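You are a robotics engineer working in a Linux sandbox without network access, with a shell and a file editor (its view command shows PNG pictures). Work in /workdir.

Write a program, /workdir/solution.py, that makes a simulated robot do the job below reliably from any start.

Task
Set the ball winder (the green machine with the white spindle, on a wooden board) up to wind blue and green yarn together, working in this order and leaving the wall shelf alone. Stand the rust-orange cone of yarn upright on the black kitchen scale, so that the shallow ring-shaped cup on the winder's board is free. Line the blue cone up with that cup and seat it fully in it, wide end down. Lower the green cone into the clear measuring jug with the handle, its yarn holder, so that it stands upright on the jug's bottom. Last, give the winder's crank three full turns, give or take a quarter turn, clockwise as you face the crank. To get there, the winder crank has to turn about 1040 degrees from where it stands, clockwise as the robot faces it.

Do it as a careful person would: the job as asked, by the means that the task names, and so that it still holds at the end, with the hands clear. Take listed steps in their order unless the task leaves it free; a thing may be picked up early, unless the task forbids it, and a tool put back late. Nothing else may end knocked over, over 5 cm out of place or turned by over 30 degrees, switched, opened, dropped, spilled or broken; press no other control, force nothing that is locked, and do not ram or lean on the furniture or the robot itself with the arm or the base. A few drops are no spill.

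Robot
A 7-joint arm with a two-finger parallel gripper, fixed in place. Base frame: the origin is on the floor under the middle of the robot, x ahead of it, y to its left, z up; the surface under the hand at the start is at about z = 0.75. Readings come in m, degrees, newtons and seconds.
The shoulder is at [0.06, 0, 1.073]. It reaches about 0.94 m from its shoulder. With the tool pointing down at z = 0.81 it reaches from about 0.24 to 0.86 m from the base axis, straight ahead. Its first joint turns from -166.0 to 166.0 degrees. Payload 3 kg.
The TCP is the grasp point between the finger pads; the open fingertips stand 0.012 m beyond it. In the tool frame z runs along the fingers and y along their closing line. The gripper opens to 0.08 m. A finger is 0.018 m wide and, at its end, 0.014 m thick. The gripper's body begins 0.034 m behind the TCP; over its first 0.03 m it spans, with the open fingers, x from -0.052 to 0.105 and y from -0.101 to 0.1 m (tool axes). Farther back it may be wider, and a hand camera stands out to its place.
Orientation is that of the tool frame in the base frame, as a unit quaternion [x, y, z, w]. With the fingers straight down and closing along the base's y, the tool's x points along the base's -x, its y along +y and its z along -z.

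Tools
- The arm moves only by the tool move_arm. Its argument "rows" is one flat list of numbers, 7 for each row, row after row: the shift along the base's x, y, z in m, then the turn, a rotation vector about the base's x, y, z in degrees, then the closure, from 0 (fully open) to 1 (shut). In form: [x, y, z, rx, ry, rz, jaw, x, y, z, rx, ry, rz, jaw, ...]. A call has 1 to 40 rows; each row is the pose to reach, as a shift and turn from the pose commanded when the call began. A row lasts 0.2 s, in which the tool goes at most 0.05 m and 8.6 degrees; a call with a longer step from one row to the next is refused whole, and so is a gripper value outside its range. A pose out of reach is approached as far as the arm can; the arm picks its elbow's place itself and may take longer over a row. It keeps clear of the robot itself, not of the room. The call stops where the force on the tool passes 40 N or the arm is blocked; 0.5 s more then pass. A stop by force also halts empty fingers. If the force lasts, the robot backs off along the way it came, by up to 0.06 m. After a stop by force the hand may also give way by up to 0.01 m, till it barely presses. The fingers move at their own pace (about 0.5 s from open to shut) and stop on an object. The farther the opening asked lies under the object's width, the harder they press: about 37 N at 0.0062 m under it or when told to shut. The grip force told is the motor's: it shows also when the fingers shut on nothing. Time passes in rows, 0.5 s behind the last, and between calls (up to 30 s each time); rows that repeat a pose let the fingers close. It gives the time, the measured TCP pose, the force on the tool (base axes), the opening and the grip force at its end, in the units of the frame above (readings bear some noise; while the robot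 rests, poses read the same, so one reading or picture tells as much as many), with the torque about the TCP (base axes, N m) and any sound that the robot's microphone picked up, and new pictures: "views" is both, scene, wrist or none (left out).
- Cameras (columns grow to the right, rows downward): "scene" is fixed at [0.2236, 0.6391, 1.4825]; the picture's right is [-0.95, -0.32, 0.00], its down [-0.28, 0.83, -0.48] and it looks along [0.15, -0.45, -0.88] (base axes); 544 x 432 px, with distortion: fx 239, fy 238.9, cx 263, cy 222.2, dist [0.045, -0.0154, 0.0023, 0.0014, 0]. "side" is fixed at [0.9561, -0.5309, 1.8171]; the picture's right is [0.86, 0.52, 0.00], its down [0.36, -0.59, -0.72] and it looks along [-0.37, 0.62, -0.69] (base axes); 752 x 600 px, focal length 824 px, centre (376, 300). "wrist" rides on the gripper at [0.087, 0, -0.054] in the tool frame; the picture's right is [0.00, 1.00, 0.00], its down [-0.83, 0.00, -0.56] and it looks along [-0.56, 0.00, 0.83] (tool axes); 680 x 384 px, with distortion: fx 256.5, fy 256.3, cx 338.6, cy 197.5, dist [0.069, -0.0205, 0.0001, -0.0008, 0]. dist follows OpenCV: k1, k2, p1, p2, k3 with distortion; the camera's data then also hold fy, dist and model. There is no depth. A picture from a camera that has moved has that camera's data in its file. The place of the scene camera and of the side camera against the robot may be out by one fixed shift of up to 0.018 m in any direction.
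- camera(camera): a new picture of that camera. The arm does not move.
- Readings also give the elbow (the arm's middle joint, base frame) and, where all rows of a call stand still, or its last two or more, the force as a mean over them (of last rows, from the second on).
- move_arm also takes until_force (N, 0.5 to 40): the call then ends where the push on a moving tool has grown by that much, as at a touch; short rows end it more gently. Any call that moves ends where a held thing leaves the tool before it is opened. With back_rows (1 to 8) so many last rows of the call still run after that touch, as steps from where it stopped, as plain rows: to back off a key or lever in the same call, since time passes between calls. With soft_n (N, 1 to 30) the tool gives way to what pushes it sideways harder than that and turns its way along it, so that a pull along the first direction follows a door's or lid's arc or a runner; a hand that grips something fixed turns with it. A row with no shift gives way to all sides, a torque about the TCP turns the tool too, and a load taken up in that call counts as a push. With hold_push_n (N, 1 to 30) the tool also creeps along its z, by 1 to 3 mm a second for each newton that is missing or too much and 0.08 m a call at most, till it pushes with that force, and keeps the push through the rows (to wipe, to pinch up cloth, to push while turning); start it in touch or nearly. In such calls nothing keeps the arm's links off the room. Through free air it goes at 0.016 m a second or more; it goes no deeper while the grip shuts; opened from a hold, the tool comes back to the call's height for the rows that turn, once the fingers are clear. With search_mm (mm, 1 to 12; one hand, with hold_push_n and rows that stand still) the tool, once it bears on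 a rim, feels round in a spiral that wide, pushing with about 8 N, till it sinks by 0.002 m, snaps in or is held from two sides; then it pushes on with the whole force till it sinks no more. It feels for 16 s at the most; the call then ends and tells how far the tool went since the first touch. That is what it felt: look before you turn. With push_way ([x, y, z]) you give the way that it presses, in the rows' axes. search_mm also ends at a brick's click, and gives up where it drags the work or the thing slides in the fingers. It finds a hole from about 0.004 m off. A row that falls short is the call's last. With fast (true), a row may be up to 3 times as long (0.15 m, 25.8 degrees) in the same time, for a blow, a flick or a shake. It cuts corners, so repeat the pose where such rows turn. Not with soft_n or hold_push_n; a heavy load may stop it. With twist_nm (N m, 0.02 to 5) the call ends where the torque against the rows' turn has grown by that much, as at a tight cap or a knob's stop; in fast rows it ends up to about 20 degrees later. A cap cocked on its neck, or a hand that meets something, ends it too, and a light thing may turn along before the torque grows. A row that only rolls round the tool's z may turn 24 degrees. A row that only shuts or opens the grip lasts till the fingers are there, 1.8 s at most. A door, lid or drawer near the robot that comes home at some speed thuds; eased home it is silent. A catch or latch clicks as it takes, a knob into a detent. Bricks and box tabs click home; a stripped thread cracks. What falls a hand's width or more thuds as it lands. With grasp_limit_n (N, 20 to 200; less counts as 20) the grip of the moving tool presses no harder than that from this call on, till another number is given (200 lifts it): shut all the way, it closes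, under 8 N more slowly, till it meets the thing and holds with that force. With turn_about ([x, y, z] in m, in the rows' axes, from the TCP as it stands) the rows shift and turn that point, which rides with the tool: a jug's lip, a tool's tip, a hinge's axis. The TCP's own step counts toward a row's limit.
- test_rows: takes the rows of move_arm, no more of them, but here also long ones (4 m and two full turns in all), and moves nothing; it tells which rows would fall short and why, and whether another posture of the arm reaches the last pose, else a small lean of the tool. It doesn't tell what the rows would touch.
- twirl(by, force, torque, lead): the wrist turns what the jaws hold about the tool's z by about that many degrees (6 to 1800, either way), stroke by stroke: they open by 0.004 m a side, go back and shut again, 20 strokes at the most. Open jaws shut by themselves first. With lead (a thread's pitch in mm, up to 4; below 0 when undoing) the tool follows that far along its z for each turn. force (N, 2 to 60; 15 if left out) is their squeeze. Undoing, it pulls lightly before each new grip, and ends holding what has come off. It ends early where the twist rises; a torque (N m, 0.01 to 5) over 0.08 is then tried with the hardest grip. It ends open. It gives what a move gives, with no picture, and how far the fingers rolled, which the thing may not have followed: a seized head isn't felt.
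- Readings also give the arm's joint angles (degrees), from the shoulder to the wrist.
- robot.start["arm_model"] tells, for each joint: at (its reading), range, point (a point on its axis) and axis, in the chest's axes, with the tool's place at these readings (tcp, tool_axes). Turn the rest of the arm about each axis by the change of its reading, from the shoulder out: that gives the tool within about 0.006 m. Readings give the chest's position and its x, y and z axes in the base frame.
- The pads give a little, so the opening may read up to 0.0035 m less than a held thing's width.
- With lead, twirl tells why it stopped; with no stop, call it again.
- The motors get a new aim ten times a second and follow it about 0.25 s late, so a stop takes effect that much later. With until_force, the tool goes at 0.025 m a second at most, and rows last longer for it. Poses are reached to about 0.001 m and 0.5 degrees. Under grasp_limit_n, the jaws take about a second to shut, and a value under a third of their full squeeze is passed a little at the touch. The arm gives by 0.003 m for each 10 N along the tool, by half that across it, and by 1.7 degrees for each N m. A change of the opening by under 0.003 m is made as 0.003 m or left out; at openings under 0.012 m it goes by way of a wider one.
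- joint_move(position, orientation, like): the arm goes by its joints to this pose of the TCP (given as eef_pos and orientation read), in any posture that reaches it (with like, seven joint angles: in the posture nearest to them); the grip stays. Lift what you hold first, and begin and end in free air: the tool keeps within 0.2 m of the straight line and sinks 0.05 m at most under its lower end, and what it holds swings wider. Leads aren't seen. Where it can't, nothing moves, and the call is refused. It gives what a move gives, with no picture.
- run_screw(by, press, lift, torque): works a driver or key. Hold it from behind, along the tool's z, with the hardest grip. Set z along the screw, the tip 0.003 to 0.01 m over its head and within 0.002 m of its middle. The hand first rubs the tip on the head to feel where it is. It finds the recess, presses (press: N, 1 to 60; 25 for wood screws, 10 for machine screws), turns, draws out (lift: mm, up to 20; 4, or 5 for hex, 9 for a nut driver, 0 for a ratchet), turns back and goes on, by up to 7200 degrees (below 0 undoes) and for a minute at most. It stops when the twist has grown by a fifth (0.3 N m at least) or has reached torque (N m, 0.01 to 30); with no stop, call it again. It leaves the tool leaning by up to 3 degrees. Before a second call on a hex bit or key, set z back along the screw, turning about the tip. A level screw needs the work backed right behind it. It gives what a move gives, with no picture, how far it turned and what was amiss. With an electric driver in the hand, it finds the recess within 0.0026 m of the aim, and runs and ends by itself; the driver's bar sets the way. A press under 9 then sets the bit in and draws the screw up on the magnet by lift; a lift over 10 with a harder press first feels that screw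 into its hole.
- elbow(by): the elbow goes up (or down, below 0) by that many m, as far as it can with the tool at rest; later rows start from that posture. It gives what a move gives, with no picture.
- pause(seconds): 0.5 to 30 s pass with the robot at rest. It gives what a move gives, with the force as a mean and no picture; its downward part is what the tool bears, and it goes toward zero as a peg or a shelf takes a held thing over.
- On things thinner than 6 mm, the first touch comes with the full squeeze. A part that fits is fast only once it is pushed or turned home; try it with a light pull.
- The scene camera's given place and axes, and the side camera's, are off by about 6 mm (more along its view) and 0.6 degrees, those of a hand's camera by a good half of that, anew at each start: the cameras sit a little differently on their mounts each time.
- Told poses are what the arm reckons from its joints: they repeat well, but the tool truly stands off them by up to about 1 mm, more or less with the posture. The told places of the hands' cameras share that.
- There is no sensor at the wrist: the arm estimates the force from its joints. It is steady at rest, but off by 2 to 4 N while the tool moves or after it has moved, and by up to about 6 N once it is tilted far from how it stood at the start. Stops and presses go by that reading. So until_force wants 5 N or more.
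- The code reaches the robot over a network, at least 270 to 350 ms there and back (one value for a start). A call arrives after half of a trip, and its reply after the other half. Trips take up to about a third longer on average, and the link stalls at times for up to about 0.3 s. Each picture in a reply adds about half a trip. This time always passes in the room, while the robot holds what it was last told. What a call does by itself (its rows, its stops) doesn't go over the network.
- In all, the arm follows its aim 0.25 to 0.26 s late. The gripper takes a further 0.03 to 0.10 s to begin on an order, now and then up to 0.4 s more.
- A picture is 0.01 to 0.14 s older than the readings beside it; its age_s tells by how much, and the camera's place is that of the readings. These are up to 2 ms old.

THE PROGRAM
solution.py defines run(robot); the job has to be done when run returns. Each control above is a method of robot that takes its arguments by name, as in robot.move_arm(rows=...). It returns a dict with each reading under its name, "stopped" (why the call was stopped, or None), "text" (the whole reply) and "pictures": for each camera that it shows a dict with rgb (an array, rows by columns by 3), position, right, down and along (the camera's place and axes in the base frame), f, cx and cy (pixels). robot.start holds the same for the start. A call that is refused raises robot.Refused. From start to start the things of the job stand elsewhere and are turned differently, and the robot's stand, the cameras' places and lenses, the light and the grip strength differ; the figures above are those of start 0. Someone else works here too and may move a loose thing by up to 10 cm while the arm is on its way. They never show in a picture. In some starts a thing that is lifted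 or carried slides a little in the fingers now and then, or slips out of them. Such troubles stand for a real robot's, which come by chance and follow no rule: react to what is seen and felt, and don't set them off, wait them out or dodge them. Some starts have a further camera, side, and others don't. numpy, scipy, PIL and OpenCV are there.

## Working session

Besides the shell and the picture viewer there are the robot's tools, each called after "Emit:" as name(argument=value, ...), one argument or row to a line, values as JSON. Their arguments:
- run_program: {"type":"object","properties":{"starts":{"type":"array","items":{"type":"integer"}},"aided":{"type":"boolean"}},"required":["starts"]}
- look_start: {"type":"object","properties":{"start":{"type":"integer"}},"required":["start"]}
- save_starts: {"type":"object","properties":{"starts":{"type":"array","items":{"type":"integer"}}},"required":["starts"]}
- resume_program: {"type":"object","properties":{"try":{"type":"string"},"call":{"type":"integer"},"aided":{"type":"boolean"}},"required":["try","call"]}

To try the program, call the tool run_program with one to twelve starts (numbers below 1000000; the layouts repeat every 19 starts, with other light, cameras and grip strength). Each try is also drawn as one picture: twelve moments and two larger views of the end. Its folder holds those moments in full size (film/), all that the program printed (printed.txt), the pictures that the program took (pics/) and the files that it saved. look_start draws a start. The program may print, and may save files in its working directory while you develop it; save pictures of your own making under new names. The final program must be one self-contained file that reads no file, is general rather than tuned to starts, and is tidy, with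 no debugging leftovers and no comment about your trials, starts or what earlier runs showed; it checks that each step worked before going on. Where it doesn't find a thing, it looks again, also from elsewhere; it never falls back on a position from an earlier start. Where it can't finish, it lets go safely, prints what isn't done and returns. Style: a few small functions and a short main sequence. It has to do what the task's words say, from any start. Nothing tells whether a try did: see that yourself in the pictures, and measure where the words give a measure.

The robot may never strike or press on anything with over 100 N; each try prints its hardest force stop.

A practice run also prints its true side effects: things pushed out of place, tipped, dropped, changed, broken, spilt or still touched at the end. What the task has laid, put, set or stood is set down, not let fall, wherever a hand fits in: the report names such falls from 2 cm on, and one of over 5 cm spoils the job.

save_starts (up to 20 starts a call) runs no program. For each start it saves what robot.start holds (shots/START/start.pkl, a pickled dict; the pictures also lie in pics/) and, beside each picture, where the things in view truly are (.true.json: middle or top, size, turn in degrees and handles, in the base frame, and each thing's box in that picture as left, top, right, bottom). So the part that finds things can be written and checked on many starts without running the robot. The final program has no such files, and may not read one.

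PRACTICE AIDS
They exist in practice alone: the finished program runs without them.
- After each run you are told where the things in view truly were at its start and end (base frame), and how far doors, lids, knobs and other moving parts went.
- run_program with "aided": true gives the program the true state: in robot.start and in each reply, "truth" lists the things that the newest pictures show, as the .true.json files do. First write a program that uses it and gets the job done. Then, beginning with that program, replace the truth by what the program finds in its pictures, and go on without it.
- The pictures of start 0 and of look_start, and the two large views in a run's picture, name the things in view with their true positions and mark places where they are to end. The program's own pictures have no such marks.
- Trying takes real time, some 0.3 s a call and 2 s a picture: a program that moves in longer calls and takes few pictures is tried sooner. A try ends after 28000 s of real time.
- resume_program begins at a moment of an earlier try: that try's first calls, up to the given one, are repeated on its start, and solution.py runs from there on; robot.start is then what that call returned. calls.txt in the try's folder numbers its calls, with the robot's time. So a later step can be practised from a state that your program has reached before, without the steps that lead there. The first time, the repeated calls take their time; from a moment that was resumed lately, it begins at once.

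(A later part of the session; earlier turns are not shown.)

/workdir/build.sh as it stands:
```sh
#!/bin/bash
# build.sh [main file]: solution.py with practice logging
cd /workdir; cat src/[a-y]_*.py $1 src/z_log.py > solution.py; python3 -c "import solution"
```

Emit:
run_program(
  starts=[2011,2012,2013,2014,2015,2016,2017,2018,2019],
)

```text
start 2011: the program ran to its end; ended at 620 s after 286 calls; force stops 0; side effects: none; picture: runs/034_start2011/film.png
truly, at the start (base frame, m): cone of yarn middle [0.835, -0.38, 0.825], turned -90.0 degrees; kitchen scale pan top [0.658, 0.18, 0.768], turned -90.0 degrees; cone of yarn middle [0.345, -0.429, 0.809], turned 161.0 degrees; cone cup of the ball winder top [0.835, -0.38, 0.766], turned -90.0 degrees; cone of yarn middle [0.436, -0.309, 0.809], turned 141.0 degrees; dye jug top [0.325, 0.127, 0.754], turned 11.0 degrees; winder crank middle [0.576, -0.399, 0.83], turned to 40.0 degrees (shut 0.0, open 360.0); measuring jug middle [0.339, 0.13, 0.822], turned 11.0 degrees; index card middle [0.565, -0.03, 0.75], turned -90.0 degrees; kitchen scale tare button middle [0.554, 0.125, 0.769], slid to -0.0 (shut 0.0, open 0.002); counter key middle [0.55, -0.268, 0.807], slid to -0.0 (shut 0.0, open 0.005); number wheel middle [0.546, -0.246, 0.777], turned to -0.0 degrees (shut 0.0, open 360.0); row counter middle [0.55, -0.25, 0.775], turned -90.0 degrees; ink pad middle [0.71, -0.02, 0.758], turned -90.0 degrees; stirring stick middle [0.765, -0.253, 1.235], turned -90.0 degrees; kitchen scale middle [0.64, 0.18, 0.759], turned -90.0 degrees
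truly, at the end (base frame, m): cone of yarn middle [0.655, 0.181, 0.827], turned -68.0 degrees; kitchen scale pan top [0.658, 0.18, 0.768], turned -90.0 degrees; cone of yarn middle [0.837, -0.38, 0.825], turned -139.0 degrees; cone cup of the ball winder top [0.835, -0.38, 0.766], turned -90.0 degrees; cone of yarn middle [0.324, 0.127, 0.813], turned -173.0 degrees; dye jug top [0.325, 0.127, 0.754], turned 11.0 degrees; winder crank middle [0.576, -0.389, 0.836], turned to 1098.3 degrees (shut 0.0, open 360.0); winder spindle middle [0.685, -0.38, 0.838], turned to 5491.5 degrees (shut 0.0, open 360.0); counter key middle [0.55, -0.268, 0.807], slid to -0.0 (shut 0.0, open 0.005); lap loom middle [0.71, -0.61, 0.767], turned -90.0 degrees; row counter middle [0.55, -0.25, 0.775], turned -90.0 degrees; number wheel middle [0.546, -0.246, 0.777], turned to -0.0 degrees (shut 0.0, open 360.0); yellow weft row middle [0.722, -0.61, 0.781], slid to 0.06 (shut 0.0, open 0.09); weaving comb middle [0.71, -0.24, 0.755], turned -90.0 degrees; stirring stick middle [0.765, -0.253, 1.235], turned -90.0 degrees; rubber stamp middle [0.77, -0.14, 0.789], turned -90.0 degrees
truly, parts that move: winder crank turns from 0 (shut) to 360 (open) degrees: 40 at the start, 40 to 1098.3 on the way, 1098.3 at the end; kitchen scale tare button slides from 0 (shut) to 2 (open) mm: -0 at the start, -0 to -0 on the way, -0 at the end; counter key slides from 0 (shut) to 5 (open) mm: -0 at the start, -0 to -0 on the way, -0 at the end; number wheel turns from 0 (shut) to 360 (open) degrees: -0 at the start, -0 to -0 on the way, -0 at the end; mister trigger turns from 0 (shut) to 20 (open) degrees: -0 at the start, -0 to -0 on the way, -0 at the end; winder spindle turns from 0 (shut)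 to 360 (open) degrees: 200 at the start, 200 to 5491.5 on the way, 5491.5 at the end; button box lid turns from 0 (shut) to 100 (open) degrees: -0 at the start, -0 to -0 on the way, -0 at the end; yellow weft row slides from 0 (shut) to 90 (open) mm: 60 at the start, 60 to 60 on the way, 60 at the end
the rust cone slipped out of the fingers
the rust cone slipped out of the fingers
done: rust cone onto the scale
the blue cone slipped out of the fingers
the blue cone slipped out of the fingers
done: blue cone into the cup
the green cone slipped out of the fingers
done: green cone into the jug
done: three turns of the crank

start 2012: the program ran to its end; ended at 400 s after 176 calls; force stops 0; side effects: none; picture: runs/034_start2012/film.png
truly, at the start (base frame, m): cone of yarn middle [0.717, 0.605, 0.825], turned -45.0 degrees; kitchen scale pan top [0.196, 0.875, 0.768], turned -45.0 degrees; cone of yarn middle [0.218, 0.39, 0.809], turned 8.0 degrees; cone cup of the ball winder top [0.717, 0.605, 0.766], turned -45.0 degrees; cone of yarn middle [0.292, 0.518, 0.809], turned -88.0 degrees; dye jug top [0.089, 0.539, 0.754], turned 34.0 degrees; winder crank middle [0.548, 0.408, 0.83], turned to 40.0 degrees (shut 0.0, open 360.0); measuring jug middle [0.101, 0.547, 0.822], turned 34.0 degrees; counter key middle [0.437, 0.482, 0.807], slid to -0.0 (shut 0.0, open 0.005); number wheel middle [0.418, 0.495, 0.777], turned to -0.0 degrees (shut 0.0, open 360.0); row counter middle [0.424, 0.495, 0.775], turned -45.0 degrees; index card middle [0.279, 0.661, 0.75], turned -45.0 degrees
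truly, at the end (base frame, m): cone of yarn middle [0.194, 0.876, 0.827], turned -26.0 degrees; kitchen scale pan top [0.196, 0.875, 0.768], turned -45.0 degrees; cone of yarn middle [0.717, 0.603, 0.825], turned -147.0 degrees; cone cup of the ball winder top [0.717, 0.605, 0.766], turned -45.0 degrees; cone of yarn middle [0.089, 0.539, 0.813], turned -113.0 degrees; dye jug top [0.089, 0.538, 0.754], turned 34.0 degrees; winder crank middle [0.541, 0.415, 0.836], turned to 1098.1 degrees (shut 0.0, open 360.0); winder spindle middle [0.611, 0.499, 0.838], turned to 5490.7 degrees (shut 0.0, open 360.0); counter key middle [0.437, 0.482, 0.807], slid to -0.0 (shut 0.0, open 0.005); lap loom middle [0.792, 0.354, 0.767], turned -45.0 degrees; row counter middle [0.424, 0.495, 0.775], turned -45.0 degrees; number wheel middle [0.418, 0.495, 0.777], turned to -0.0 degrees (shut 0.0, open 360.0); yellow weft row middle [0.801, 0.363, 0.781], slid to 0.06 (shut 0.0, open 0.09); weaving comb middle [0.53, 0.615, 0.755], turned -45.0 degrees; stirring stick middle [0.578, 0.645, 1.235], turned -45.0 degrees; folded calico middle [0.852, 0.102, 0.755], its own corners [[0.741, 0.122, 0.753], [0.868, -0.006, 0.754], [0.874, -0.003, 0.759], [0.745, 0.123, 0.759]], 54% lying open
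truly, parts that move: winder crank turns from 0 (shut) to 360 (open) degrees: 40 at the start, 40 to 1098.1 on the way, 1098.1 at the end; counter key slides from 0 (shut) to 5 (open) mm: -0 at the start, -0 to -0 on the way, -0 at the end; number wheel turns from 0 (shut) to 360 (open) degrees: -0 at the start, -0 to -0 on the way, -0 at the end; kitchen scale tare button slides from 0 (shut) to 2 (open) mm: -0 at the start, -0 to -0 on the way, -0 at the end; winder spindle turns from 0 (shut) to 360 (open) degrees: 200 at the start, 200 to 5490.7 on the way, 5490.7 at the end; yellow weft row slides from 0 (shut) to 90 (open) mm: 60 at the start, 60 to 60 on the way, 60 at the end; mister trigger turns from 0 (shut) to 20 (open) degrees: -0 at the start, -0 to -0 on the way, -0 at the end; carder feed roller turns from 0 (shut) to 360 (open) degrees: 0 at the start, 0 to 0 on the way, 0 at the end
done: rust cone onto the scale
done: blue cone into the cup
done: green cone into the jug
done: three turns of the crank

start 2013: the program ran to its end; ended at 396 s after 174 calls; force stops 0; side effects: none; picture: runs/034_start2013/film.png
truly, at the start (base frame, m): cone of yarn middle [0.788, 0.463, 0.825], turned -45.0 degrees; kitchen scale pan top [0.267, 0.734, 0.768], turned -45.0 degrees; cone of yarn middle [0.542, 0.245, 0.809], turned 74.0 degrees; cone cup of the ball winder top [0.788, 0.463, 0.766], turned -45.0 degrees; cone of yarn middle [0.401, 0.391, 0.809], turned -154.0 degrees; dye jug top [0.224, 0.356, 0.754], turned -145.0 degrees; winder crank middle [0.619, 0.267, 0.83], turned to 40.0 degrees (shut 0.0, open 360.0); stirring stick middle [0.649, 0.504, 1.235], turned -45.0 degrees; counter key middle [0.508, 0.341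, 0.807], slid to -0.0 (shut 0.0, open 0.005); number wheel middle [0.489, 0.354, 0.777], turned to -0.0 degrees (shut 0.0, open 360.0); row counter middle [0.495, 0.354, 0.775], turned -45.0 degrees; winder spindle middle [0.682, 0.357, 0.838], turned to 200.0 degrees (shut 0.0, open 360.0); measuring jug middle [0.212, 0.347, 0.822], turned -145.0 degrees; tape measure middle [0.806, 0.452, 1.263], turned -45.0 degrees; wooden button box middle [0.7, 0.601, 1.25], turned -45.0 degrees; button box lid middle [0.699, 0.6, 1.273], turned to -0.0 degrees (shut 0.0, open 100.0)
truly, at the end (base frame, m): cone of yarn middle [0.268, 0.732, 0.827], turned -63.0 degrees; kitchen scale pan top [0.267, 0.734, 0.768], turned -45.0 degrees; cone of yarn middle [0.79, 0.464, 0.825], turned -101.0 degrees; cone cup of the ball winder top [0.788, 0.463, 0.766], turned -45.0 degrees; cone of yarn middle [0.225, 0.357, 0.813], turned -126.0 degrees; winder crank middle [0.611, 0.274, 0.836], turned to 1095.4 degrees (shut 0.0, open 360.0); winder spindle middle [0.682, 0.357, 0.838], turned to 5477.1 degrees (shut 0.0, open 360.0); counter key middle [0.508, 0.341, 0.807], slid to -0.0 (shut 0.0, open 0.005); lap loom middle [0.863, 0.212, 0.767], turned -45.0 degrees; row counter middle [0.495, 0.354, 0.775], turned -45.0 degrees; number wheel middle [0.489, 0.354, 0.777], turned to -0.0 degrees (shut 0.0, open 360.0); yellow weft row middle [0.872, 0.221, 0.781], slid to 0.06 (shut 0.0, open 0.09); stirring stick middle [0.649, 0.504, 1.235], turned -45.0 degrees; weaving comb middle [0.601, 0.474, 0.755], turned -45.0 degrees; tape measure middle [0.806, 0.452, 1.263], turned -45.0 degrees; rubber stamp middle [0.573, 0.587, 0.789], turned -45.0 degrees
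truly, parts that move: winder crank turns from 0 (shut) to 360 (open) degrees: 40 at the start, 40 to 1095.4 on the way, 1095.4 at the end; counter key slides from 0 (shut) to 5 (open) mm: -0 at the start, -0 to -0 on the way, -0 at the end; number wheel turns from 0 (shut) to 360 (open) degrees: -0 at the start, -0 to -0 on the way, -0 at the end; winder spindle turns from 0 (shut) to 360 (open) degrees: 200 at the start, 200 to 5477.1 on the way, 5477.1 at the end; button box lid turns from 0 (shut) to 100 (open) degrees: -0 at the start, -0 to -0 on the way, -0 at the end; kitchen scale tare button slides from 0 (shut) to 2 (open) mm: -0 at the start, -0 to -0 on the way, -0 at the end; mister trigger turns from 0 (shut) to 20 (open) degrees: -0 at the start, -0 to -0 on the way, -0 at the end; carder feed roller turns from 0 (shut) to 360 (open) degrees: 0 at the start, 0 to 0 on the way, 0 at the end
done: rust cone onto the scale
done: blue cone into the cup
done: green cone into the jug
done: three turns of the crank

start 2014: the program ran to its end; ended at 418 s after 186 calls; force stops 0; side effects: none; picture: runs/034_start2014/film.png
truly, at the start (base frame, m): cone of yarn middle [0.859, 0.392, 0.825], turned -45.0 degrees; kitchen scale pan top [0.338, 0.663, 0.768], turned -45.0 degrees; cone of yarn middle [0.441, 0.088, 0.809], turned -84.0 degrees; cone cup of the ball winder top [0.859, 0.392, 0.766], turned -45.0 degrees; cone of yarn middle [0.314, 0.161, 0.809], turned 14.0 degrees; dye jug top [0.211, 0.442, 0.754], turned 119.0 degrees; winder crank middle [0.689, 0.196, 0.83], turned to 40.0 degrees (shut 0.0, open 360.0); counter key middle [0.578, 0.27, 0.807], slid to -0.0 (shut 0.0, open 0.005); number wheel middle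 [0.56, 0.283, 0.777], turned to -0.0 degrees (shut 0.0, open 360.0); row counter middle [0.566, 0.283, 0.775], turned -45.0 degrees
truly, at the end (base frame, m): cone of yarn middle [0.339, 0.663, 0.827], turned -64.0 degrees; kitchen scale pan top [0.338, 0.663, 0.768], turned -45.0 degrees; cone of yarn middle [0.858, 0.39, 0.825], turned 0.0 degrees; cone cup of the ball winder top [0.859, 0.392, 0.766], turned -45.0 degrees; cone of yarn middle [0.21, 0.443, 0.813], turned -66.0 degrees; dye jug top [0.212, 0.442, 0.754], turned 119.0 degrees; winder crank middle [0.683, 0.202, 0.836], turned to 1099.8 degrees (shut 0.0, open 360.0); winder spindle middle [0.753, 0.286, 0.838], turned to 5498.9 degrees (shut 0.0, open 360.0); counter key middle [0.578, 0.27, 0.807], slid to -0.0 (shut 0.0, open 0.005); lap loom middle [0.933, 0.141, 0.767], turned -45.0 degrees; row counter middle [0.566, 0.283, 0.775], turned -45.0 degrees; number wheel middle [0.56, 0.283, 0.777], turned to -0.0 degrees (shut 0.0, open 360.0); yellow weft row middle [0.942, 0.15, 0.781], slid to 0.06 (shut 0.0, open 0.09); weaving comb middle [0.672, 0.403, 0.755], turned -45.0 degrees; stirring stick middle [0.719, 0.433, 1.235], turned -45.0 degrees; folded calico middle [0.993, -0.11, 0.755], its own corners [[0.883, -0.09, 0.753], [1.009, -0.219, 0.754], [1.015, -0.216, 0.759], [0.887, -0.089, 0.759]], 54% lying open
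truly, parts that move: winder crank turns from 0 (shut) to 360 (open) degrees: 40 at the start, 40 to 1099.8 on the way, 1099.8 at the end; counter key slides from 0 (shut) to 5 (open) mm: -0 at the start, -0 to -0 on the way, -0 at the end; number wheel turns from 0 (shut) to 360 (open) degrees: -0 at the start, -0 to -0 on the way, -0 at the end; kitchen scale tare button slides from 0 (shut) to 2 (open) mm: -0 at the start, -0 to -0 on the way, -0 at the end; winder spindle turns from 0 (shut) to 360 (open) degrees: 200 at the start, 200 to 5498.9 on the way, 5498.9 at the end; mister trigger turns from 0 (shut) to 20 (open) degrees: -0 at the start, -0 to -0 on the way, -0 at the end; yellow weft row slides from 0 (shut) to 90 (open) mm: 60 at the start, 60 to 60 on the way, 60 at the end; button box lid turns from 0 (shut) to 100 (open) degrees: -0 at the start, -0 to -0 on the way, -0 at the end
done: rust cone onto the scale
the blue cone slipped out of the fingers
done: blue cone into the cup
done: green cone into the jug
done: three turns of the crank

start 2015: the program ran to its end; ended at 893 s after 383 calls; force stops 1, the hardest at 40 N; side effects: none; picture: runs/034_start2015/film.png
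truly, at the start (base frame, m): cone of yarn middle [0.357, -0.824, 0.825], turned -135.0 degrees; kitchen scale pan top [0.628, -0.303, 0.768], turned -135.0 degrees; cone of yarn middle [0.091, -0.494, 0.809], turned -35.0 degrees; cone cup of the ball winder top [0.357, -0.824, 0.766], turned -135.0 degrees; cone of yarn middle [0.114, -0.285, 0.809], turned 128.0 degrees; dye jug top [0.365, -0.12, 0.754], turned 91.0 degrees; winder crank middle [0.161, -0.654, 0.83], turned to 40.0 degrees (shut 0.0, open 360.0); measuring jug middle [0.365, -0.106, 0.822], turned 91.0 degrees; index card middle [0.414, -0.385, 0.75], turned -135.0 degrees; kitchen scale tare button middle [0.516, -0.268, 0.769], slid to -0.0 (shut 0.0, open 0.002); counter key middle [0.235, -0.543, 0.807], slid to -0.0 (shut 0.0, open 0.005); number wheel middle [0.248, -0.524, 0.777], turned to -0.0 degrees (shut 0.0, open 360.0); row counter middle [0.248, -0.53, 0.775], turned -135.0 degrees; ink pad middle [0.523, -0.481, 0.758], turned -135.0 degrees; stirring stick middle [0.398, -0.684, 1.235], turned -135.0 degrees; kitchen scale middle [0.615, -0.29, 0.759], turned -135.0 degrees
truly, at the end (base frame, m): cone of yarn middle [0.629, -0.301, 0.827], turned -104.0 degrees; kitchen scale pan top [0.628, -0.303, 0.768], turned -135.0 degrees; cone of yarn middle [0.391, -0.54, 0.779], turned 22.0 degrees; cone cup of the ball winder top [0.357, -0.824, 0.766], turned -135.0 degrees; cone of yarn middle [0.114, -0.285, 0.809], turned 128.0 degrees; dye jug top [0.365, -0.12, 0.754], turned 91.0 degrees; winder crank middle [0.162, -0.653, 0.832], turned to 35.5 degrees (shut 0.0, open 360.0); stirring stick middle [0.398, -0.684, 1.235], turned -135.0 degrees; counter key middle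 [0.235, -0.543, 0.807], slid to -0.0 (shut 0.0, open 0.005); number wheel middle [0.248, -0.524, 0.777], turned to -0.0 degrees (shut 0.0, open 360.0); row counter middle [0.248, -0.53, 0.775], turned -135.0 degrees; rubber stamp middle [0.481, -0.608, 0.789], turned -135.0 degrees; winder spindle middle [0.251, -0.718, 0.838], turned to 177.6 degrees (shut 0.0, open 360.0); weaving comb middle [0.368, -0.636, 0.755], turned -135.0 degrees; index card middle [0.414, -0.385, 0.75], turned -135.0 degrees; ink pad middle [0.523, -0.481, 0.758], turned -135.0 degrees
truly, parts that move: winder crank turns from 0 (shut) to 360 (open) degrees: 40 at the start, 35.5 to 40 on the way, 35.5 at the end; kitchen scale tare button slides from 0 (shut) to 2 (open) mm: -0 at the start, -0 to -0 on the way, -0 at the end; counter key slides from 0 (shut) to 5 (open) mm: -0 at the start, -0 to -0 on the way, -0 at the end; number wheel turns from 0 (shut) to 360 (open) degrees: -0 at the start, -0 to -0 on the way, -0 at the end; mister trigger turns from 0 (shut) to 20 (open) degrees: -0 at the start, -0 to -0 on the way, -0 at the end; winder spindle turns from 0 (shut) to 360 (open) degrees: 200 at the start, 177.6 to 200 on the way, 177.6 at the end; button box lid turns from 0 (shut) to 100 (open) degrees: -0 at the start, -0 to -0 on the way, -0 at the end; carder feed roller turns from 0 (shut) to 360 (open) degrees: 0 at the start, 0 to 0 on the way, 0 at the end
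done: rust cone onto the scale
the blue cone needs a new grip
the blue cone had fallen over
the blue cone had fallen over
the blue cone had fallen over
the blue cone had fallen over
the blue cone had fallen over
the blue cone had fallen over
the blue cone had fallen over
the blue cone had fallen over
the blue cone had fallen over
the blue cone had fallen over
the blue cone had fallen over
the blue cone had fallen over
the blue cone had fallen over
stopped, the blue cone would not stand in its place; not done: blue cone into the cup; green cone into the jug; three turns of the crank

start 2016: the program ran to its end; ended at 393 s after 173 calls; force stops 0; side effects: none; picture: runs/034_start2016/film.png
truly, at the start (base frame, m): cone of yarn middle [0.935, -0.08, 0.825], turned -90.0 degrees; kitchen scale pan top [0.758, 0.48, 0.768], turned -90.0 degrees; cone of yarn middle [0.417, 0.212, 0.809], turned 18.0 degrees; cone cup of the ball winder top [0.935, -0.08, 0.766], turned -90.0 degrees; cone of yarn middle [0.576, 0.181, 0.809], turned -54.0 degrees; dye jug top [0.484, 0.454, 0.754], turned 176.0 degrees; winder crank middle [0.676, -0.099, 0.83], turned to 40.0 degrees (shut 0.0, open 360.0); measuring jug middle [0.47, 0.455, 0.822], turned 176.0 degrees; counter key middle [0.65, 0.032, 0.807], slid to -0.0 (shut 0.0, open 0.005)
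truly, at the end (base frame, m): cone of yarn middle [0.764, 0.492, 0.827], turned -100.0 degrees; kitchen scale pan top [0.758, 0.48, 0.768], turned -90.0 degrees; cone of yarn middle [0.938, -0.078, 0.825], turned 58.0 degrees; cone cup of the ball winder top [0.935, -0.08, 0.766], turned -90.0 degrees; cone of yarn middle [0.484, 0.454, 0.813], turned -38.0 degrees; dye jug top [0.484, 0.454, 0.754], turned 176.0 degrees; winder crank middle [0.676, -0.088, 0.836], turned to 1095.6 degrees (shut 0.0, open 360.0); winder spindle middle [0.785, -0.08, 0.838], turned to 5477.8 degrees (shut 0.0, open 360.0); counter key middle [0.65, 0.032, 0.807], slid to -0.0 (shut 0.0, open 0.005); lap loom middle [0.81, -0.31, 0.767], turned -90.0 degrees; yellow weft row middle [0.822, -0.31, 0.781], slid to 0.06 (shut 0.0, open 0.09); row counter middle [0.65, 0.05, 0.775], turned -90.0 degrees; number wheel middle [0.646, 0.054, 0.777], turned to -0.0 degrees (shut 0.0, open 360.0); stirring stick middle [0.865, 0.047, 1.235], turned -90.0 degrees; weaving comb middle [0.81, 0.06, 0.755], turned -90.0 degrees; tape measure middle [0.94, -0.1, 1.263], turned -90.0 degrees
truly, parts that move: winder crank turns from 0 (shut) to 360 (open) degrees: 40 at the start, 40 to 1095.6 on the way, 1095.6 at the end; counter key slides from 0 (shut) to 5 (open) mm: -0 at the start, -0 to -0 on the way, -0 at the end; kitchen scale tare button slides from 0 (shut) to 2 (open) mm: -0 at the start, -0 to -0 on the way, -0 at the end; number wheel turns from 0 (shut) to 360 (open) degrees: -0 at the start, -0 to -0 on the way, -0 at the end; winder spindle turns from 0 (shut) to 360 (open) degrees: 200 at the start, 200 to 5477.8 on the way, 5477.8 at the end; mister trigger turns from 0 (shut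) to 20 (open) degrees: -0 at the start, -0 to -0 on the way, -0 at the end; yellow weft row slides from 0 (shut) to 90 (open) mm: 60 at the start, 60 to 60 on the way, 60 at the end; carder feed roller turns from 0 (shut) to 360 (open) degrees: 0 at the start, 0 to 0 on the way, 0 at the end
done: rust cone onto the scale
done: blue cone into the cup
done: green cone into the jug
done: three turns of the crank

start 2017: the program ran to its end; ended at 396 s after 182 calls; force stops 0; side effects: none; picture: runs/034_start2017/film.png
truly, at the start (base frame, m): cone of yarn middle [0.859, 0.393, 0.825], turned -45.0 degrees; kitchen scale pan top [0.338, 0.663, 0.768], turned -45.0 degrees; cone of yarn middle [0.535, 0.161, 0.809], turned 79.0 degrees; cone cup of the ball winder top [0.859, 0.393, 0.766], turned -45.0 degrees; cone of yarn middle [0.295, 0.212, 0.809], turned -111.0 degrees; dye jug top [0.157, 0.416, 0.754], turned -132.0 degrees; winder crank middle [0.689, 0.196, 0.83], turned to 40.0 degrees (shut 0.0, open 360.0); counter key middle [0.578, 0.27, 0.807], slid to -0.0 (shut 0.0, open 0.005); number wheel middle [0.56, 0.283, 0.777], turned to -0.0 degrees (shut 0.0, open 360.0); stirring stick middle [0.719, 0.433, 1.235], turned -45.0 degrees; row counter middle [0.566, 0.283, 0.775], turned -45.0 degrees; index card middle [0.421, 0.449, 0.75], turned -45.0 degrees; measuring jug middle [0.147, 0.405, 0.822], turned -132.0 degrees; winder spindle middle [0.753, 0.287, 0.838], turned to 200.0 degrees (shut 0.0, open 360.0)
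truly, at the end (base frame, m): cone of yarn middle [0.34, 0.663, 0.827], turned -64.0 degrees; kitchen scale pan top [0.338, 0.663, 0.768], turned -45.0 degrees; cone of yarn middle [0.859, 0.392, 0.825], turned -151.0 degrees; cone cup of the ball winder top [0.859, 0.393, 0.766], turned -45.0 degrees; cone of yarn middle [0.156, 0.415, 0.813], turned -96.0 degrees; dye jug top [0.157, 0.416, 0.754], turned -132.0 degrees; winder crank middle [0.682, 0.203, 0.836], turned to 1098.6 degrees (shut 0.0, open 360.0); winder spindle middle [0.753, 0.287, 0.838], turned to 5492.9 degrees (shut 0.0, open 360.0); counter key middle [0.578, 0.27, 0.807], slid to -0.0 (shut 0.0, open 0.005); lap loom middle [0.933, 0.142, 0.767], turned -45.0 degrees; row counter middle [0.566, 0.283, 0.775], turned -45.0 degrees; yellow weft row middle [0.942, 0.151, 0.781], slid to 0.06 (shut 0.0, open 0.09); weaving comb middle [0.672, 0.403, 0.755], turned -45.0 degrees; stirring stick middle [0.719, 0.433, 1.235], turned -45.0 degrees; folded calico middle [0.993, -0.11, 0.755], its own corners [[0.883, -0.09, 0.753], [1.009, -0.218, 0.754], [1.015, -0.215, 0.759], [0.887, -0.089, 0.759]], 54% lying open; rubber stamp middle [0.643, 0.516, 0.789], turned -45.0 degrees
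truly, parts that move: winder crank turns from 0 (shut) to 360 (open) degrees: 40 at the start, 40 to 1098.6 on the way, 1098.6 at the end; counter key slides from 0 (shut) to 5 (open) mm: -0 at the start, -0 to -0 on the way, -0 at the end; number wheel turns from 0 (shut) to 360 (open) degrees: -0 at the start, -0 to -0 on the way, -0 at the end; winder spindle turns from 0 (shut) to 360 (open) degrees: 200 at the start, 200 to 5492.9 on the way, 5492.9 at the end; kitchen scale tare button slides from 0 (shut) to 2 (open) mm: -0 at the start, -0 to -0 on the way, -0 at the end; mister trigger turns from 0 (shut) to 20 (open) degrees: -0 at the start, -0 to -0 on the way, -0 at the end; yellow weft row slides from 0 (shut) to 90 (open) mm: 60 at the start, 60 to 60 on the way, 60 at the end; button box lid turns from 0 (shut) to 100 (open) degrees: -0 at the start, -0 to -0 on the way, -0 at the end
done: rust cone onto the scale
done: blue cone into the cup
done: green cone into the jug
done: three turns of the crank

start 2018: the program ran to its end; ended at 420 s after 184 calls; force stops 0; side effects: none; picture: runs/034_start2018/film.png
truly, at the start (base frame, m): cone of yarn middle [0.788, 0.463, 0.825], turned -45.0 degrees; kitchen scale pan top [0.267, 0.734, 0.768], turned -45.0 degrees; cone of yarn middle [0.532, 0.221, 0.809], turned -147.0 degrees; cone cup of the ball winder top [0.788, 0.463, 0.766], turned -45.0 degrees; cone of yarn middle [0.112, 0.357, 0.809], turned 154.0 degrees; dye jug top [0.271, 0.424, 0.754], turned -70.0 degrees; winder crank middle [0.618, 0.267, 0.83], turned to 40.0 degrees (shut 0.0, open 360.0); measuring jug middle [0.276, 0.41, 0.822], turned -70.0 degrees; stirring stick middle [0.649, 0.504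, 1.235], turned -45.0 degrees; counter key middle [0.508, 0.341, 0.807], slid to -0.0 (shut 0.0, open 0.005); index card middle [0.35, 0.52, 0.75], turned -45.0 degrees; number wheel middle [0.489, 0.354, 0.777], turned to -0.0 degrees (shut 0.0, open 360.0); row counter middle [0.495, 0.354, 0.775], turned -45.0 degrees; kitchen scale tare button middle [0.232, 0.622, 0.769], slid to -0.0 (shut 0.0, open 0.002); glass storage jar middle [0.565, 0.707, 1.312], turned -45.0 degrees; cone of yarn middle [0.472, 0.798, 1.289], turned -45.0 degrees
truly, at the end (base frame, m): cone of yarn middle [0.267, 0.731, 0.827], turned -67.0 degrees; kitchen scale pan top [0.267, 0.734, 0.768], turned -45.0 degrees; cone of yarn middle [0.788, 0.462, 0.825], turned -156.0 degrees; cone cup of the ball winder top [0.788, 0.463, 0.766], turned -45.0 degrees; cone of yarn middle [0.271, 0.423, 0.813], turned 86.0 degrees; dye jug top [0.271, 0.424, 0.754], turned -70.0 degrees; winder crank middle [0.611, 0.275, 0.836], turned to 1095.3 degrees (shut 0.0, open 360.0); winder spindle middle [0.682, 0.357, 0.838], turned to 5476.7 degrees (shut 0.0, open 360.0); counter key middle [0.508, 0.341, 0.807], slid to -0.0 (shut 0.0, open 0.005); lap loom middle [0.863, 0.212, 0.767], turned -45.0 degrees; row counter middle [0.495, 0.354, 0.775], turned -45.0 degrees; number wheel middle [0.489, 0.354, 0.777], turned to -0.0 degrees (shut 0.0, open 360.0); yellow weft row middle [0.871, 0.221, 0.781], slid to 0.06 (shut 0.0, open 0.09); stirring stick middle [0.649, 0.504, 1.235], turned -45.0 degrees; weaving comb middle [0.601, 0.474, 0.755], turned -45.0 degrees; tape measure middle [0.806, 0.453, 1.263], turned -45.0 degrees
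truly, parts that move: winder crank turns from 0 (shut) to 360 (open) degrees: 40 at the start, 40 to 1095.3 on the way, 1095.3 at the end; counter key slides from 0 (shut) to 5 (open) mm: -0 at the start, -0 to -0 on the way, -0 at the end; number wheel turns from 0 (shut) to 360 (open) degrees: -0 at the start, -0 to -0 on the way, -0 at the end; kitchen scale tare button slides from 0 (shut) to 2 (open) mm: -0 at the start, -0 to -0 on the way, -0 at the end; winder spindle turns from 0 (shut) to 360 (open) degrees: 200 at the start, 200 to 5476.7 on the way, 5476.7 at the end; mister trigger turns from 0 (shut) to 20 (open) degrees: -0 at the start, -0 to -0 on the way, -0 at the end; button box lid turns from 0 (shut) to 100 (open) degrees: -0 at the start, -0 to -0 on the way, -0 at the end; yellow weft row slides from 0 (shut) to 90 (open) mm: 60 at the start, 60 to 60 on the way, 60 at the end
the rust cone slipped out of the fingers
done: rust cone onto the scale
done: blue cone into the cup
done: green cone into the jug
done: three turns of the crank

start 2019: the program ran to its end; ended at 386 s after 170 calls; force stops 0; side effects: none; picture: runs/034_start2019/film.png
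truly, at the start (base frame, m): cone of yarn middle [0.859, 0.393, 0.825], turned -45.0 degrees; kitchen scale pan top [0.338, 0.663, 0.768], turned -45.0 degrees; cone of yarn middle [0.444, 0.044, 0.809], turned -115.0 degrees; cone cup of the ball winder top [0.859, 0.393, 0.766], turned -45.0 degrees; cone of yarn middle [0.371, 0.244, 0.809], turned 52.0 degrees; dye jug top [0.233, 0.316, 0.754], turned 172.0 degrees; winder crank middle [0.689, 0.196, 0.83], turned to 40.0 degrees (shut 0.0, open 360.0); counter key middle [0.578, 0.27, 0.807], slid to -0.0 (shut 0.0, open 0.005); number wheel middle [0.56, 0.283, 0.777], turned to -0.0 degrees (shut 0.0, open 360.0); row counter middle [0.566, 0.283, 0.775], turned -45.0 degrees; measuring jug middle [0.218, 0.318, 0.822], turned 172.0 degrees; index card middle [0.421, 0.449, 0.75], turned -45.0 degrees; winder spindle middle [0.753, 0.287, 0.838], turned to 200.0 degrees (shut 0.0, open 360.0); stirring stick middle [0.719, 0.433, 1.235], turned -45.0 degrees; weaving comb middle [0.672, 0.403, 0.755], turned -45.0 degrees; ink pad middle [0.516, 0.559, 0.758], turned -45.0 degrees
truly, at the end (base frame, m): cone of yarn middle [0.337, 0.663, 0.827], turned -64.0 degrees; kitchen scale pan top [0.338, 0.663, 0.768], turned -45.0 degrees; cone of yarn middle [0.858, 0.393, 0.825], turned -25.0 degrees; cone cup of the ball winder top [0.859, 0.393, 0.766], turned -45.0 degrees; cone of yarn middle [0.231, 0.314, 0.813], turned -146.0 degrees; dye jug top [0.233, 0.316, 0.754], turned 172.0 degrees; winder crank middle [0.682, 0.204, 0.836], turned to 1096.8 degrees (shut 0.0, open 360.0); winder spindle middle [0.753, 0.287, 0.838], turned to 5483.9 degrees (shut 0.0, open 360.0); counter key middle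 [0.578, 0.27, 0.807], slid to -0.0 (shut 0.0, open 0.005); lap loom middle [0.933, 0.142, 0.767], turned -45.0 degrees; row counter middle [0.566, 0.283, 0.775], turned -45.0 degrees; number wheel middle [0.56, 0.283, 0.777], turned to -0.0 degrees (shut 0.0, open 360.0); yellow weft row middle [0.942, 0.151, 0.781], slid to 0.06 (shut 0.0, open 0.09); weaving comb middle [0.672, 0.403, 0.755], turned -45.0 degrees; stirring stick middle [0.719, 0.433, 1.235], turned -45.0 degrees; folded calico middle [0.993, -0.11, 0.755], its own corners [[0.883, -0.09, 0.753], [1.009, -0.218, 0.754], [1.015, -0.215, 0.759], [0.887, -0.089, 0.759]], 54% lying open
truly, parts that move: winder crank turns from 0 (shut) to 360 (open) degrees: 40 at the start, 40 to 1096.8 on the way, 1096.8 at the end; counter key slides from 0 (shut) to 5 (open) mm: -0 at the start, -0 to -0 on the way, -0 at the end; number wheel turns from 0 (shut) to 360 (open) degrees: -0 at the start, -0 to -0 on the way, -0 at the end; winder spindle turns from 0 (shut) to 360 (open) degrees: 200 at the start, 200 to 5483.9 on the way, 5483.9 at the end; kitchen scale tare button slides from 0 (shut) to 2 (open) mm: -0 at the start, -0 to -0 on the way, -0 at the end; mister trigger turns from 0 (shut) to 20 (open) degrees: -0 at the start, -0 to -0 on the way, -0 at the end; carder feed roller turns from 0 (shut) to 360 (open) degrees: 0 at the start, 0 to 0 on the way, 0 at the end; yellow weft row slides from 0 (shut) to 90 (open) mm: 60 at the start, 60 to 60 on the way, 60 at the end
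done: rust cone onto the scale
done: blue cone into the cup
done: green cone into the jug
done: three turns of the crank
```

```bash
cd /workdir; grep -nE 'DEBUG|truth|open\(|pickle|Spy|import ' solution.py; echo ---; grep -n '#' solution.py | grep -v '# -----'; echo ---; tail -32 solution.py; cmp solution.py runs/033_start2010/solution.py && echo same
```

```text
3:import itertools
4:from functools import partial
5:from typing import Callable, NamedTuple
7:import cv2
8:import numpy as np
9:from scipy import ndimage, optimize
10:from scipy.spatial.transform import Rotation as Rot
---
16:# Sizes of the things in m; heights are above what they stand on.
20:# Their round edges: height, radius of the brighter side, radius of the darker side.
25:# Colours as log(green / red), log(blue / green).
28:LEAN_SEEN = {'rust': 9, 'blue': 4, 'green': 9}  # degrees from which a cone's outline shows a lean
195:        if colour == 'rust':  # wood is nearly the same, but yellower
410:LOW, HIGH = TABLE + 0.19, TABLE + 0.29  # the hand passes over all things at LOW, and swings freely at HIGH
415:# Balls (x, y, z, radius) in the tool frame that cover the hand, its camera and the open fingers.
435:        self.limits[3, 1] += 0.14  # the arm gains this much near its base by swinging the elbow out
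559:CLEARANCE = 0.045  # under a carried cone: a short fall, but one that takes it clear of the fingers
560:# Radius and height of the round posts that stand for tall things; the winder's also have their place on it.
814:    tolerance: float  # how far from the target's middle it may stand
817:    opening: float = OPEN  # as far as the fingers may open there
818:    deepest: float = TABLE  # as low as the hand may go there
828:# For a cone that stands where its own grip can't get at it.
830:# For a cone that lies: first the grips with which it can be stood up again.
1041:    deepest = TABLE + JUG_HEIGHT - 0.032  # the palm is then just over the rim
---


# ---------------------------------------------------------------- the job

def rust_onto_scale(arm, room):
    move_cone(arm, room, Move('rust', SCALE, 0.04, slanted_grip(room)))


def blue_into_cup(arm, room):
    move_cone(arm, room, Move('blue', WINDER_CUP, 0.011, slanted_grip(room)))


def green_into_jug(arm, room):
    deepest = TABLE + JUG_HEIGHT - 0.032  # the palm is then just over the rim
    move_cone(arm, room, Move('green', MEASURING_JUG, 0.014, Grip(0.101, 0), yaw=0, opening=0.055, deepest=deepest))


STEPS = {'rust cone onto the scale': rust_onto_scale, 'blue cone into the cup': blue_into_cup,
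         'green cone into the jug': green_into_jug, 'three turns of the crank': turn_crank}


def run(robot):
    arm, left = Arm(robot), list(STEPS)
    try:
        room = survey(arm)
        for name, step in STEPS.items():
            step(arm, room)
            left.remove(name)
            print('done:', name)
    except (Unfinished, robot.Refused) as trouble:
        let_go(arm)
        print(f'stopped, {trouble}; not done:', '; '.join(left))
same
```

View /workdir/runs/034_start2015/film.png

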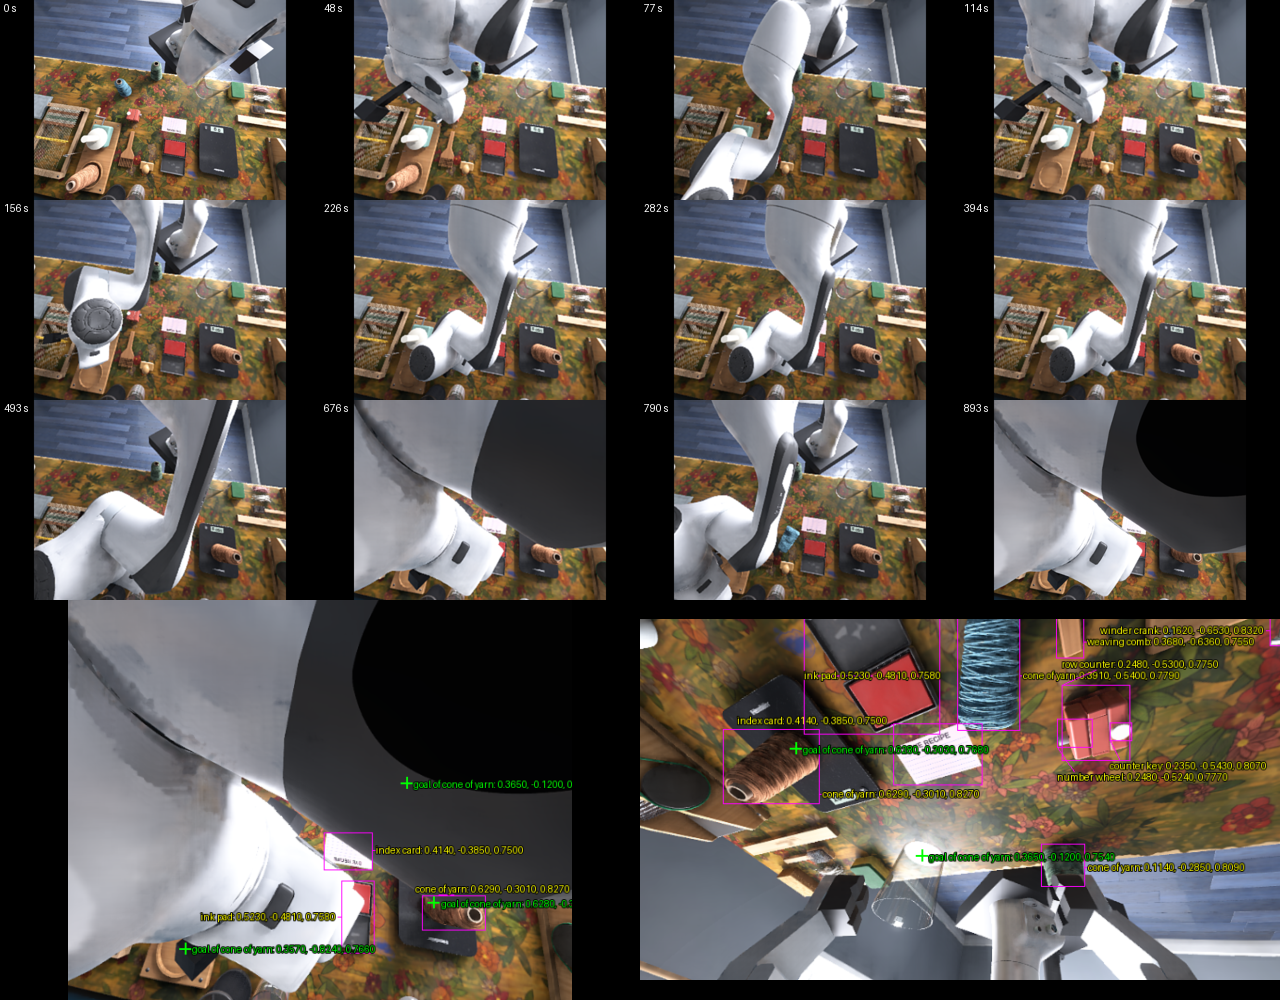

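```bash
cd /workdir; cp solution.py v/final_034.py; rm -rf src_bak3; cp -r src src_bak3; ./build.sh; wc -l solution.py
```

```text
1110 solution.py
```

Emit:
run_program(
  starts=[2015],
  aided=true,
)

```text
start 2015: the program ran to its end; ended at 393 s after 176 calls; force stops 0; side effects: none; picture: runs/035_start2015/film.png
truly, at the start (base frame, m): cone of yarn middle [0.357, -0.824, 0.825], turned -135.0 degrees; kitchen scale pan top [0.628, -0.303, 0.768], turned -135.0 degrees; cone of yarn middle [0.091, -0.494, 0.809], turned -35.0 degrees; cone cup of the ball winder top [0.357, -0.824, 0.766], turned -135.0 degrees; cone of yarn middle [0.114, -0.285, 0.809], turned 128.0 degrees; dye jug top [0.365, -0.12, 0.754], turned 91.0 degrees; winder crank middle [0.161, -0.654, 0.83], turned to 40.0 degrees (shut 0.0, open 360.0); measuring jug middle [0.365, -0.106, 0.822], turned 91.0 degrees; index card middle [0.414, -0.385, 0.75], turned -135.0 degrees; kitchen scale tare button middle [0.516, -0.268, 0.769], slid to -0.0 (shut 0.0, open 0.002); counter key middle [0.235, -0.543, 0.807], slid to -0.0 (shut 0.0, open 0.005); number wheel middle [0.248, -0.524, 0.777], turned to -0.0 degrees (shut 0.0, open 360.0); row counter middle [0.248, -0.53, 0.775], turned -135.0 degrees; ink pad middle [0.523, -0.481, 0.758], turned -135.0 degrees; stirring stick middle [0.398, -0.684, 1.235], turned -135.0 degrees; kitchen scale middle [0.615, -0.29, 0.759], turned -135.0 degrees
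truly, at the end (base frame, m): cone of yarn middle [0.628, -0.303, 0.827], turned -103.0 degrees; kitchen scale pan top [0.628, -0.303, 0.768], turned -135.0 degrees; cone of yarn middle [0.357, -0.821, 0.825], turned 2.0 degrees; cone cup of the ball winder top [0.357, -0.824, 0.766], turned -135.0 degrees; cone of yarn middle [0.366, -0.117, 0.813], turned 145.0 degrees; dye jug top [0.365, -0.12, 0.754], turned 91.0 degrees; winder crank middle [0.169, -0.646, 0.836], turned to 1094.4 degrees (shut 0.0, open 360.0); winder spindle middle [0.251, -0.718, 0.838], turned to 5472.1 degrees (shut 0.0, open 360.0); counter key middle [0.235, -0.543, 0.807], slid to -0.0 (shut 0.0, open 0.005); lap loom middle [0.106, -0.898, 0.767], turned -135.0 degrees; row counter middle [0.248, -0.53, 0.775], turned -135.0 degrees; number wheel middle [0.248, -0.524, 0.777], turned to -0.0 degrees (shut 0.0, open 360.0); yellow weft row middle [0.115, -0.907, 0.781], slid to 0.06 (shut 0.0, open 0.09); weaving comb middle [0.368, -0.636, 0.755], turned -135.0 degrees; stirring stick middle [0.398, -0.684, 1.235], turned -135.0 degrees; tape measure middle [0.347, -0.841, 1.263], turned -135.0 degrees
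truly, parts that move: winder crank turns from 0 (shut) to 360 (open) degrees: 40 at the start, 40 to 1094.4 on the way, 1094.4 at the end; kitchen scale tare button slides from 0 (shut) to 2 (open) mm: -0 at the start, -0 to -0 on the way, -0 at the end; counter key slides from 0 (shut) to 5 (open) mm: -0 at the start, -0 to -0 on the way, -0 at the end; number wheel turns from 0 (shut) to 360 (open) degrees: -0 at the start, -0 to -0 on the way, -0 at the end; mister trigger turns from 0 (shut) to 20 (open) degrees: -0 at the start, -0 to -0 on the way, -0 at the end; winder spindle turns from 0 (shut) to 360 (open) degrees: 200 at the start, 200 to 5472.1 on the way, 5472.1 at the end; button box lid turns from 0 (shut) to 100 (open) degrees: -0 at the start, -0 to -0 on the way, -0 at the end; carder feed roller turns from 0 (shut) to 360 (open) degrees: 0 at the start, 0 to 0 on the way, 0 at the end
done: rust cone onto the scale
done: blue cone into the cup
done: green cone into the jug
done: three turns of the crank
calls 176 pics 39 clock 392.0 cpu 29
```

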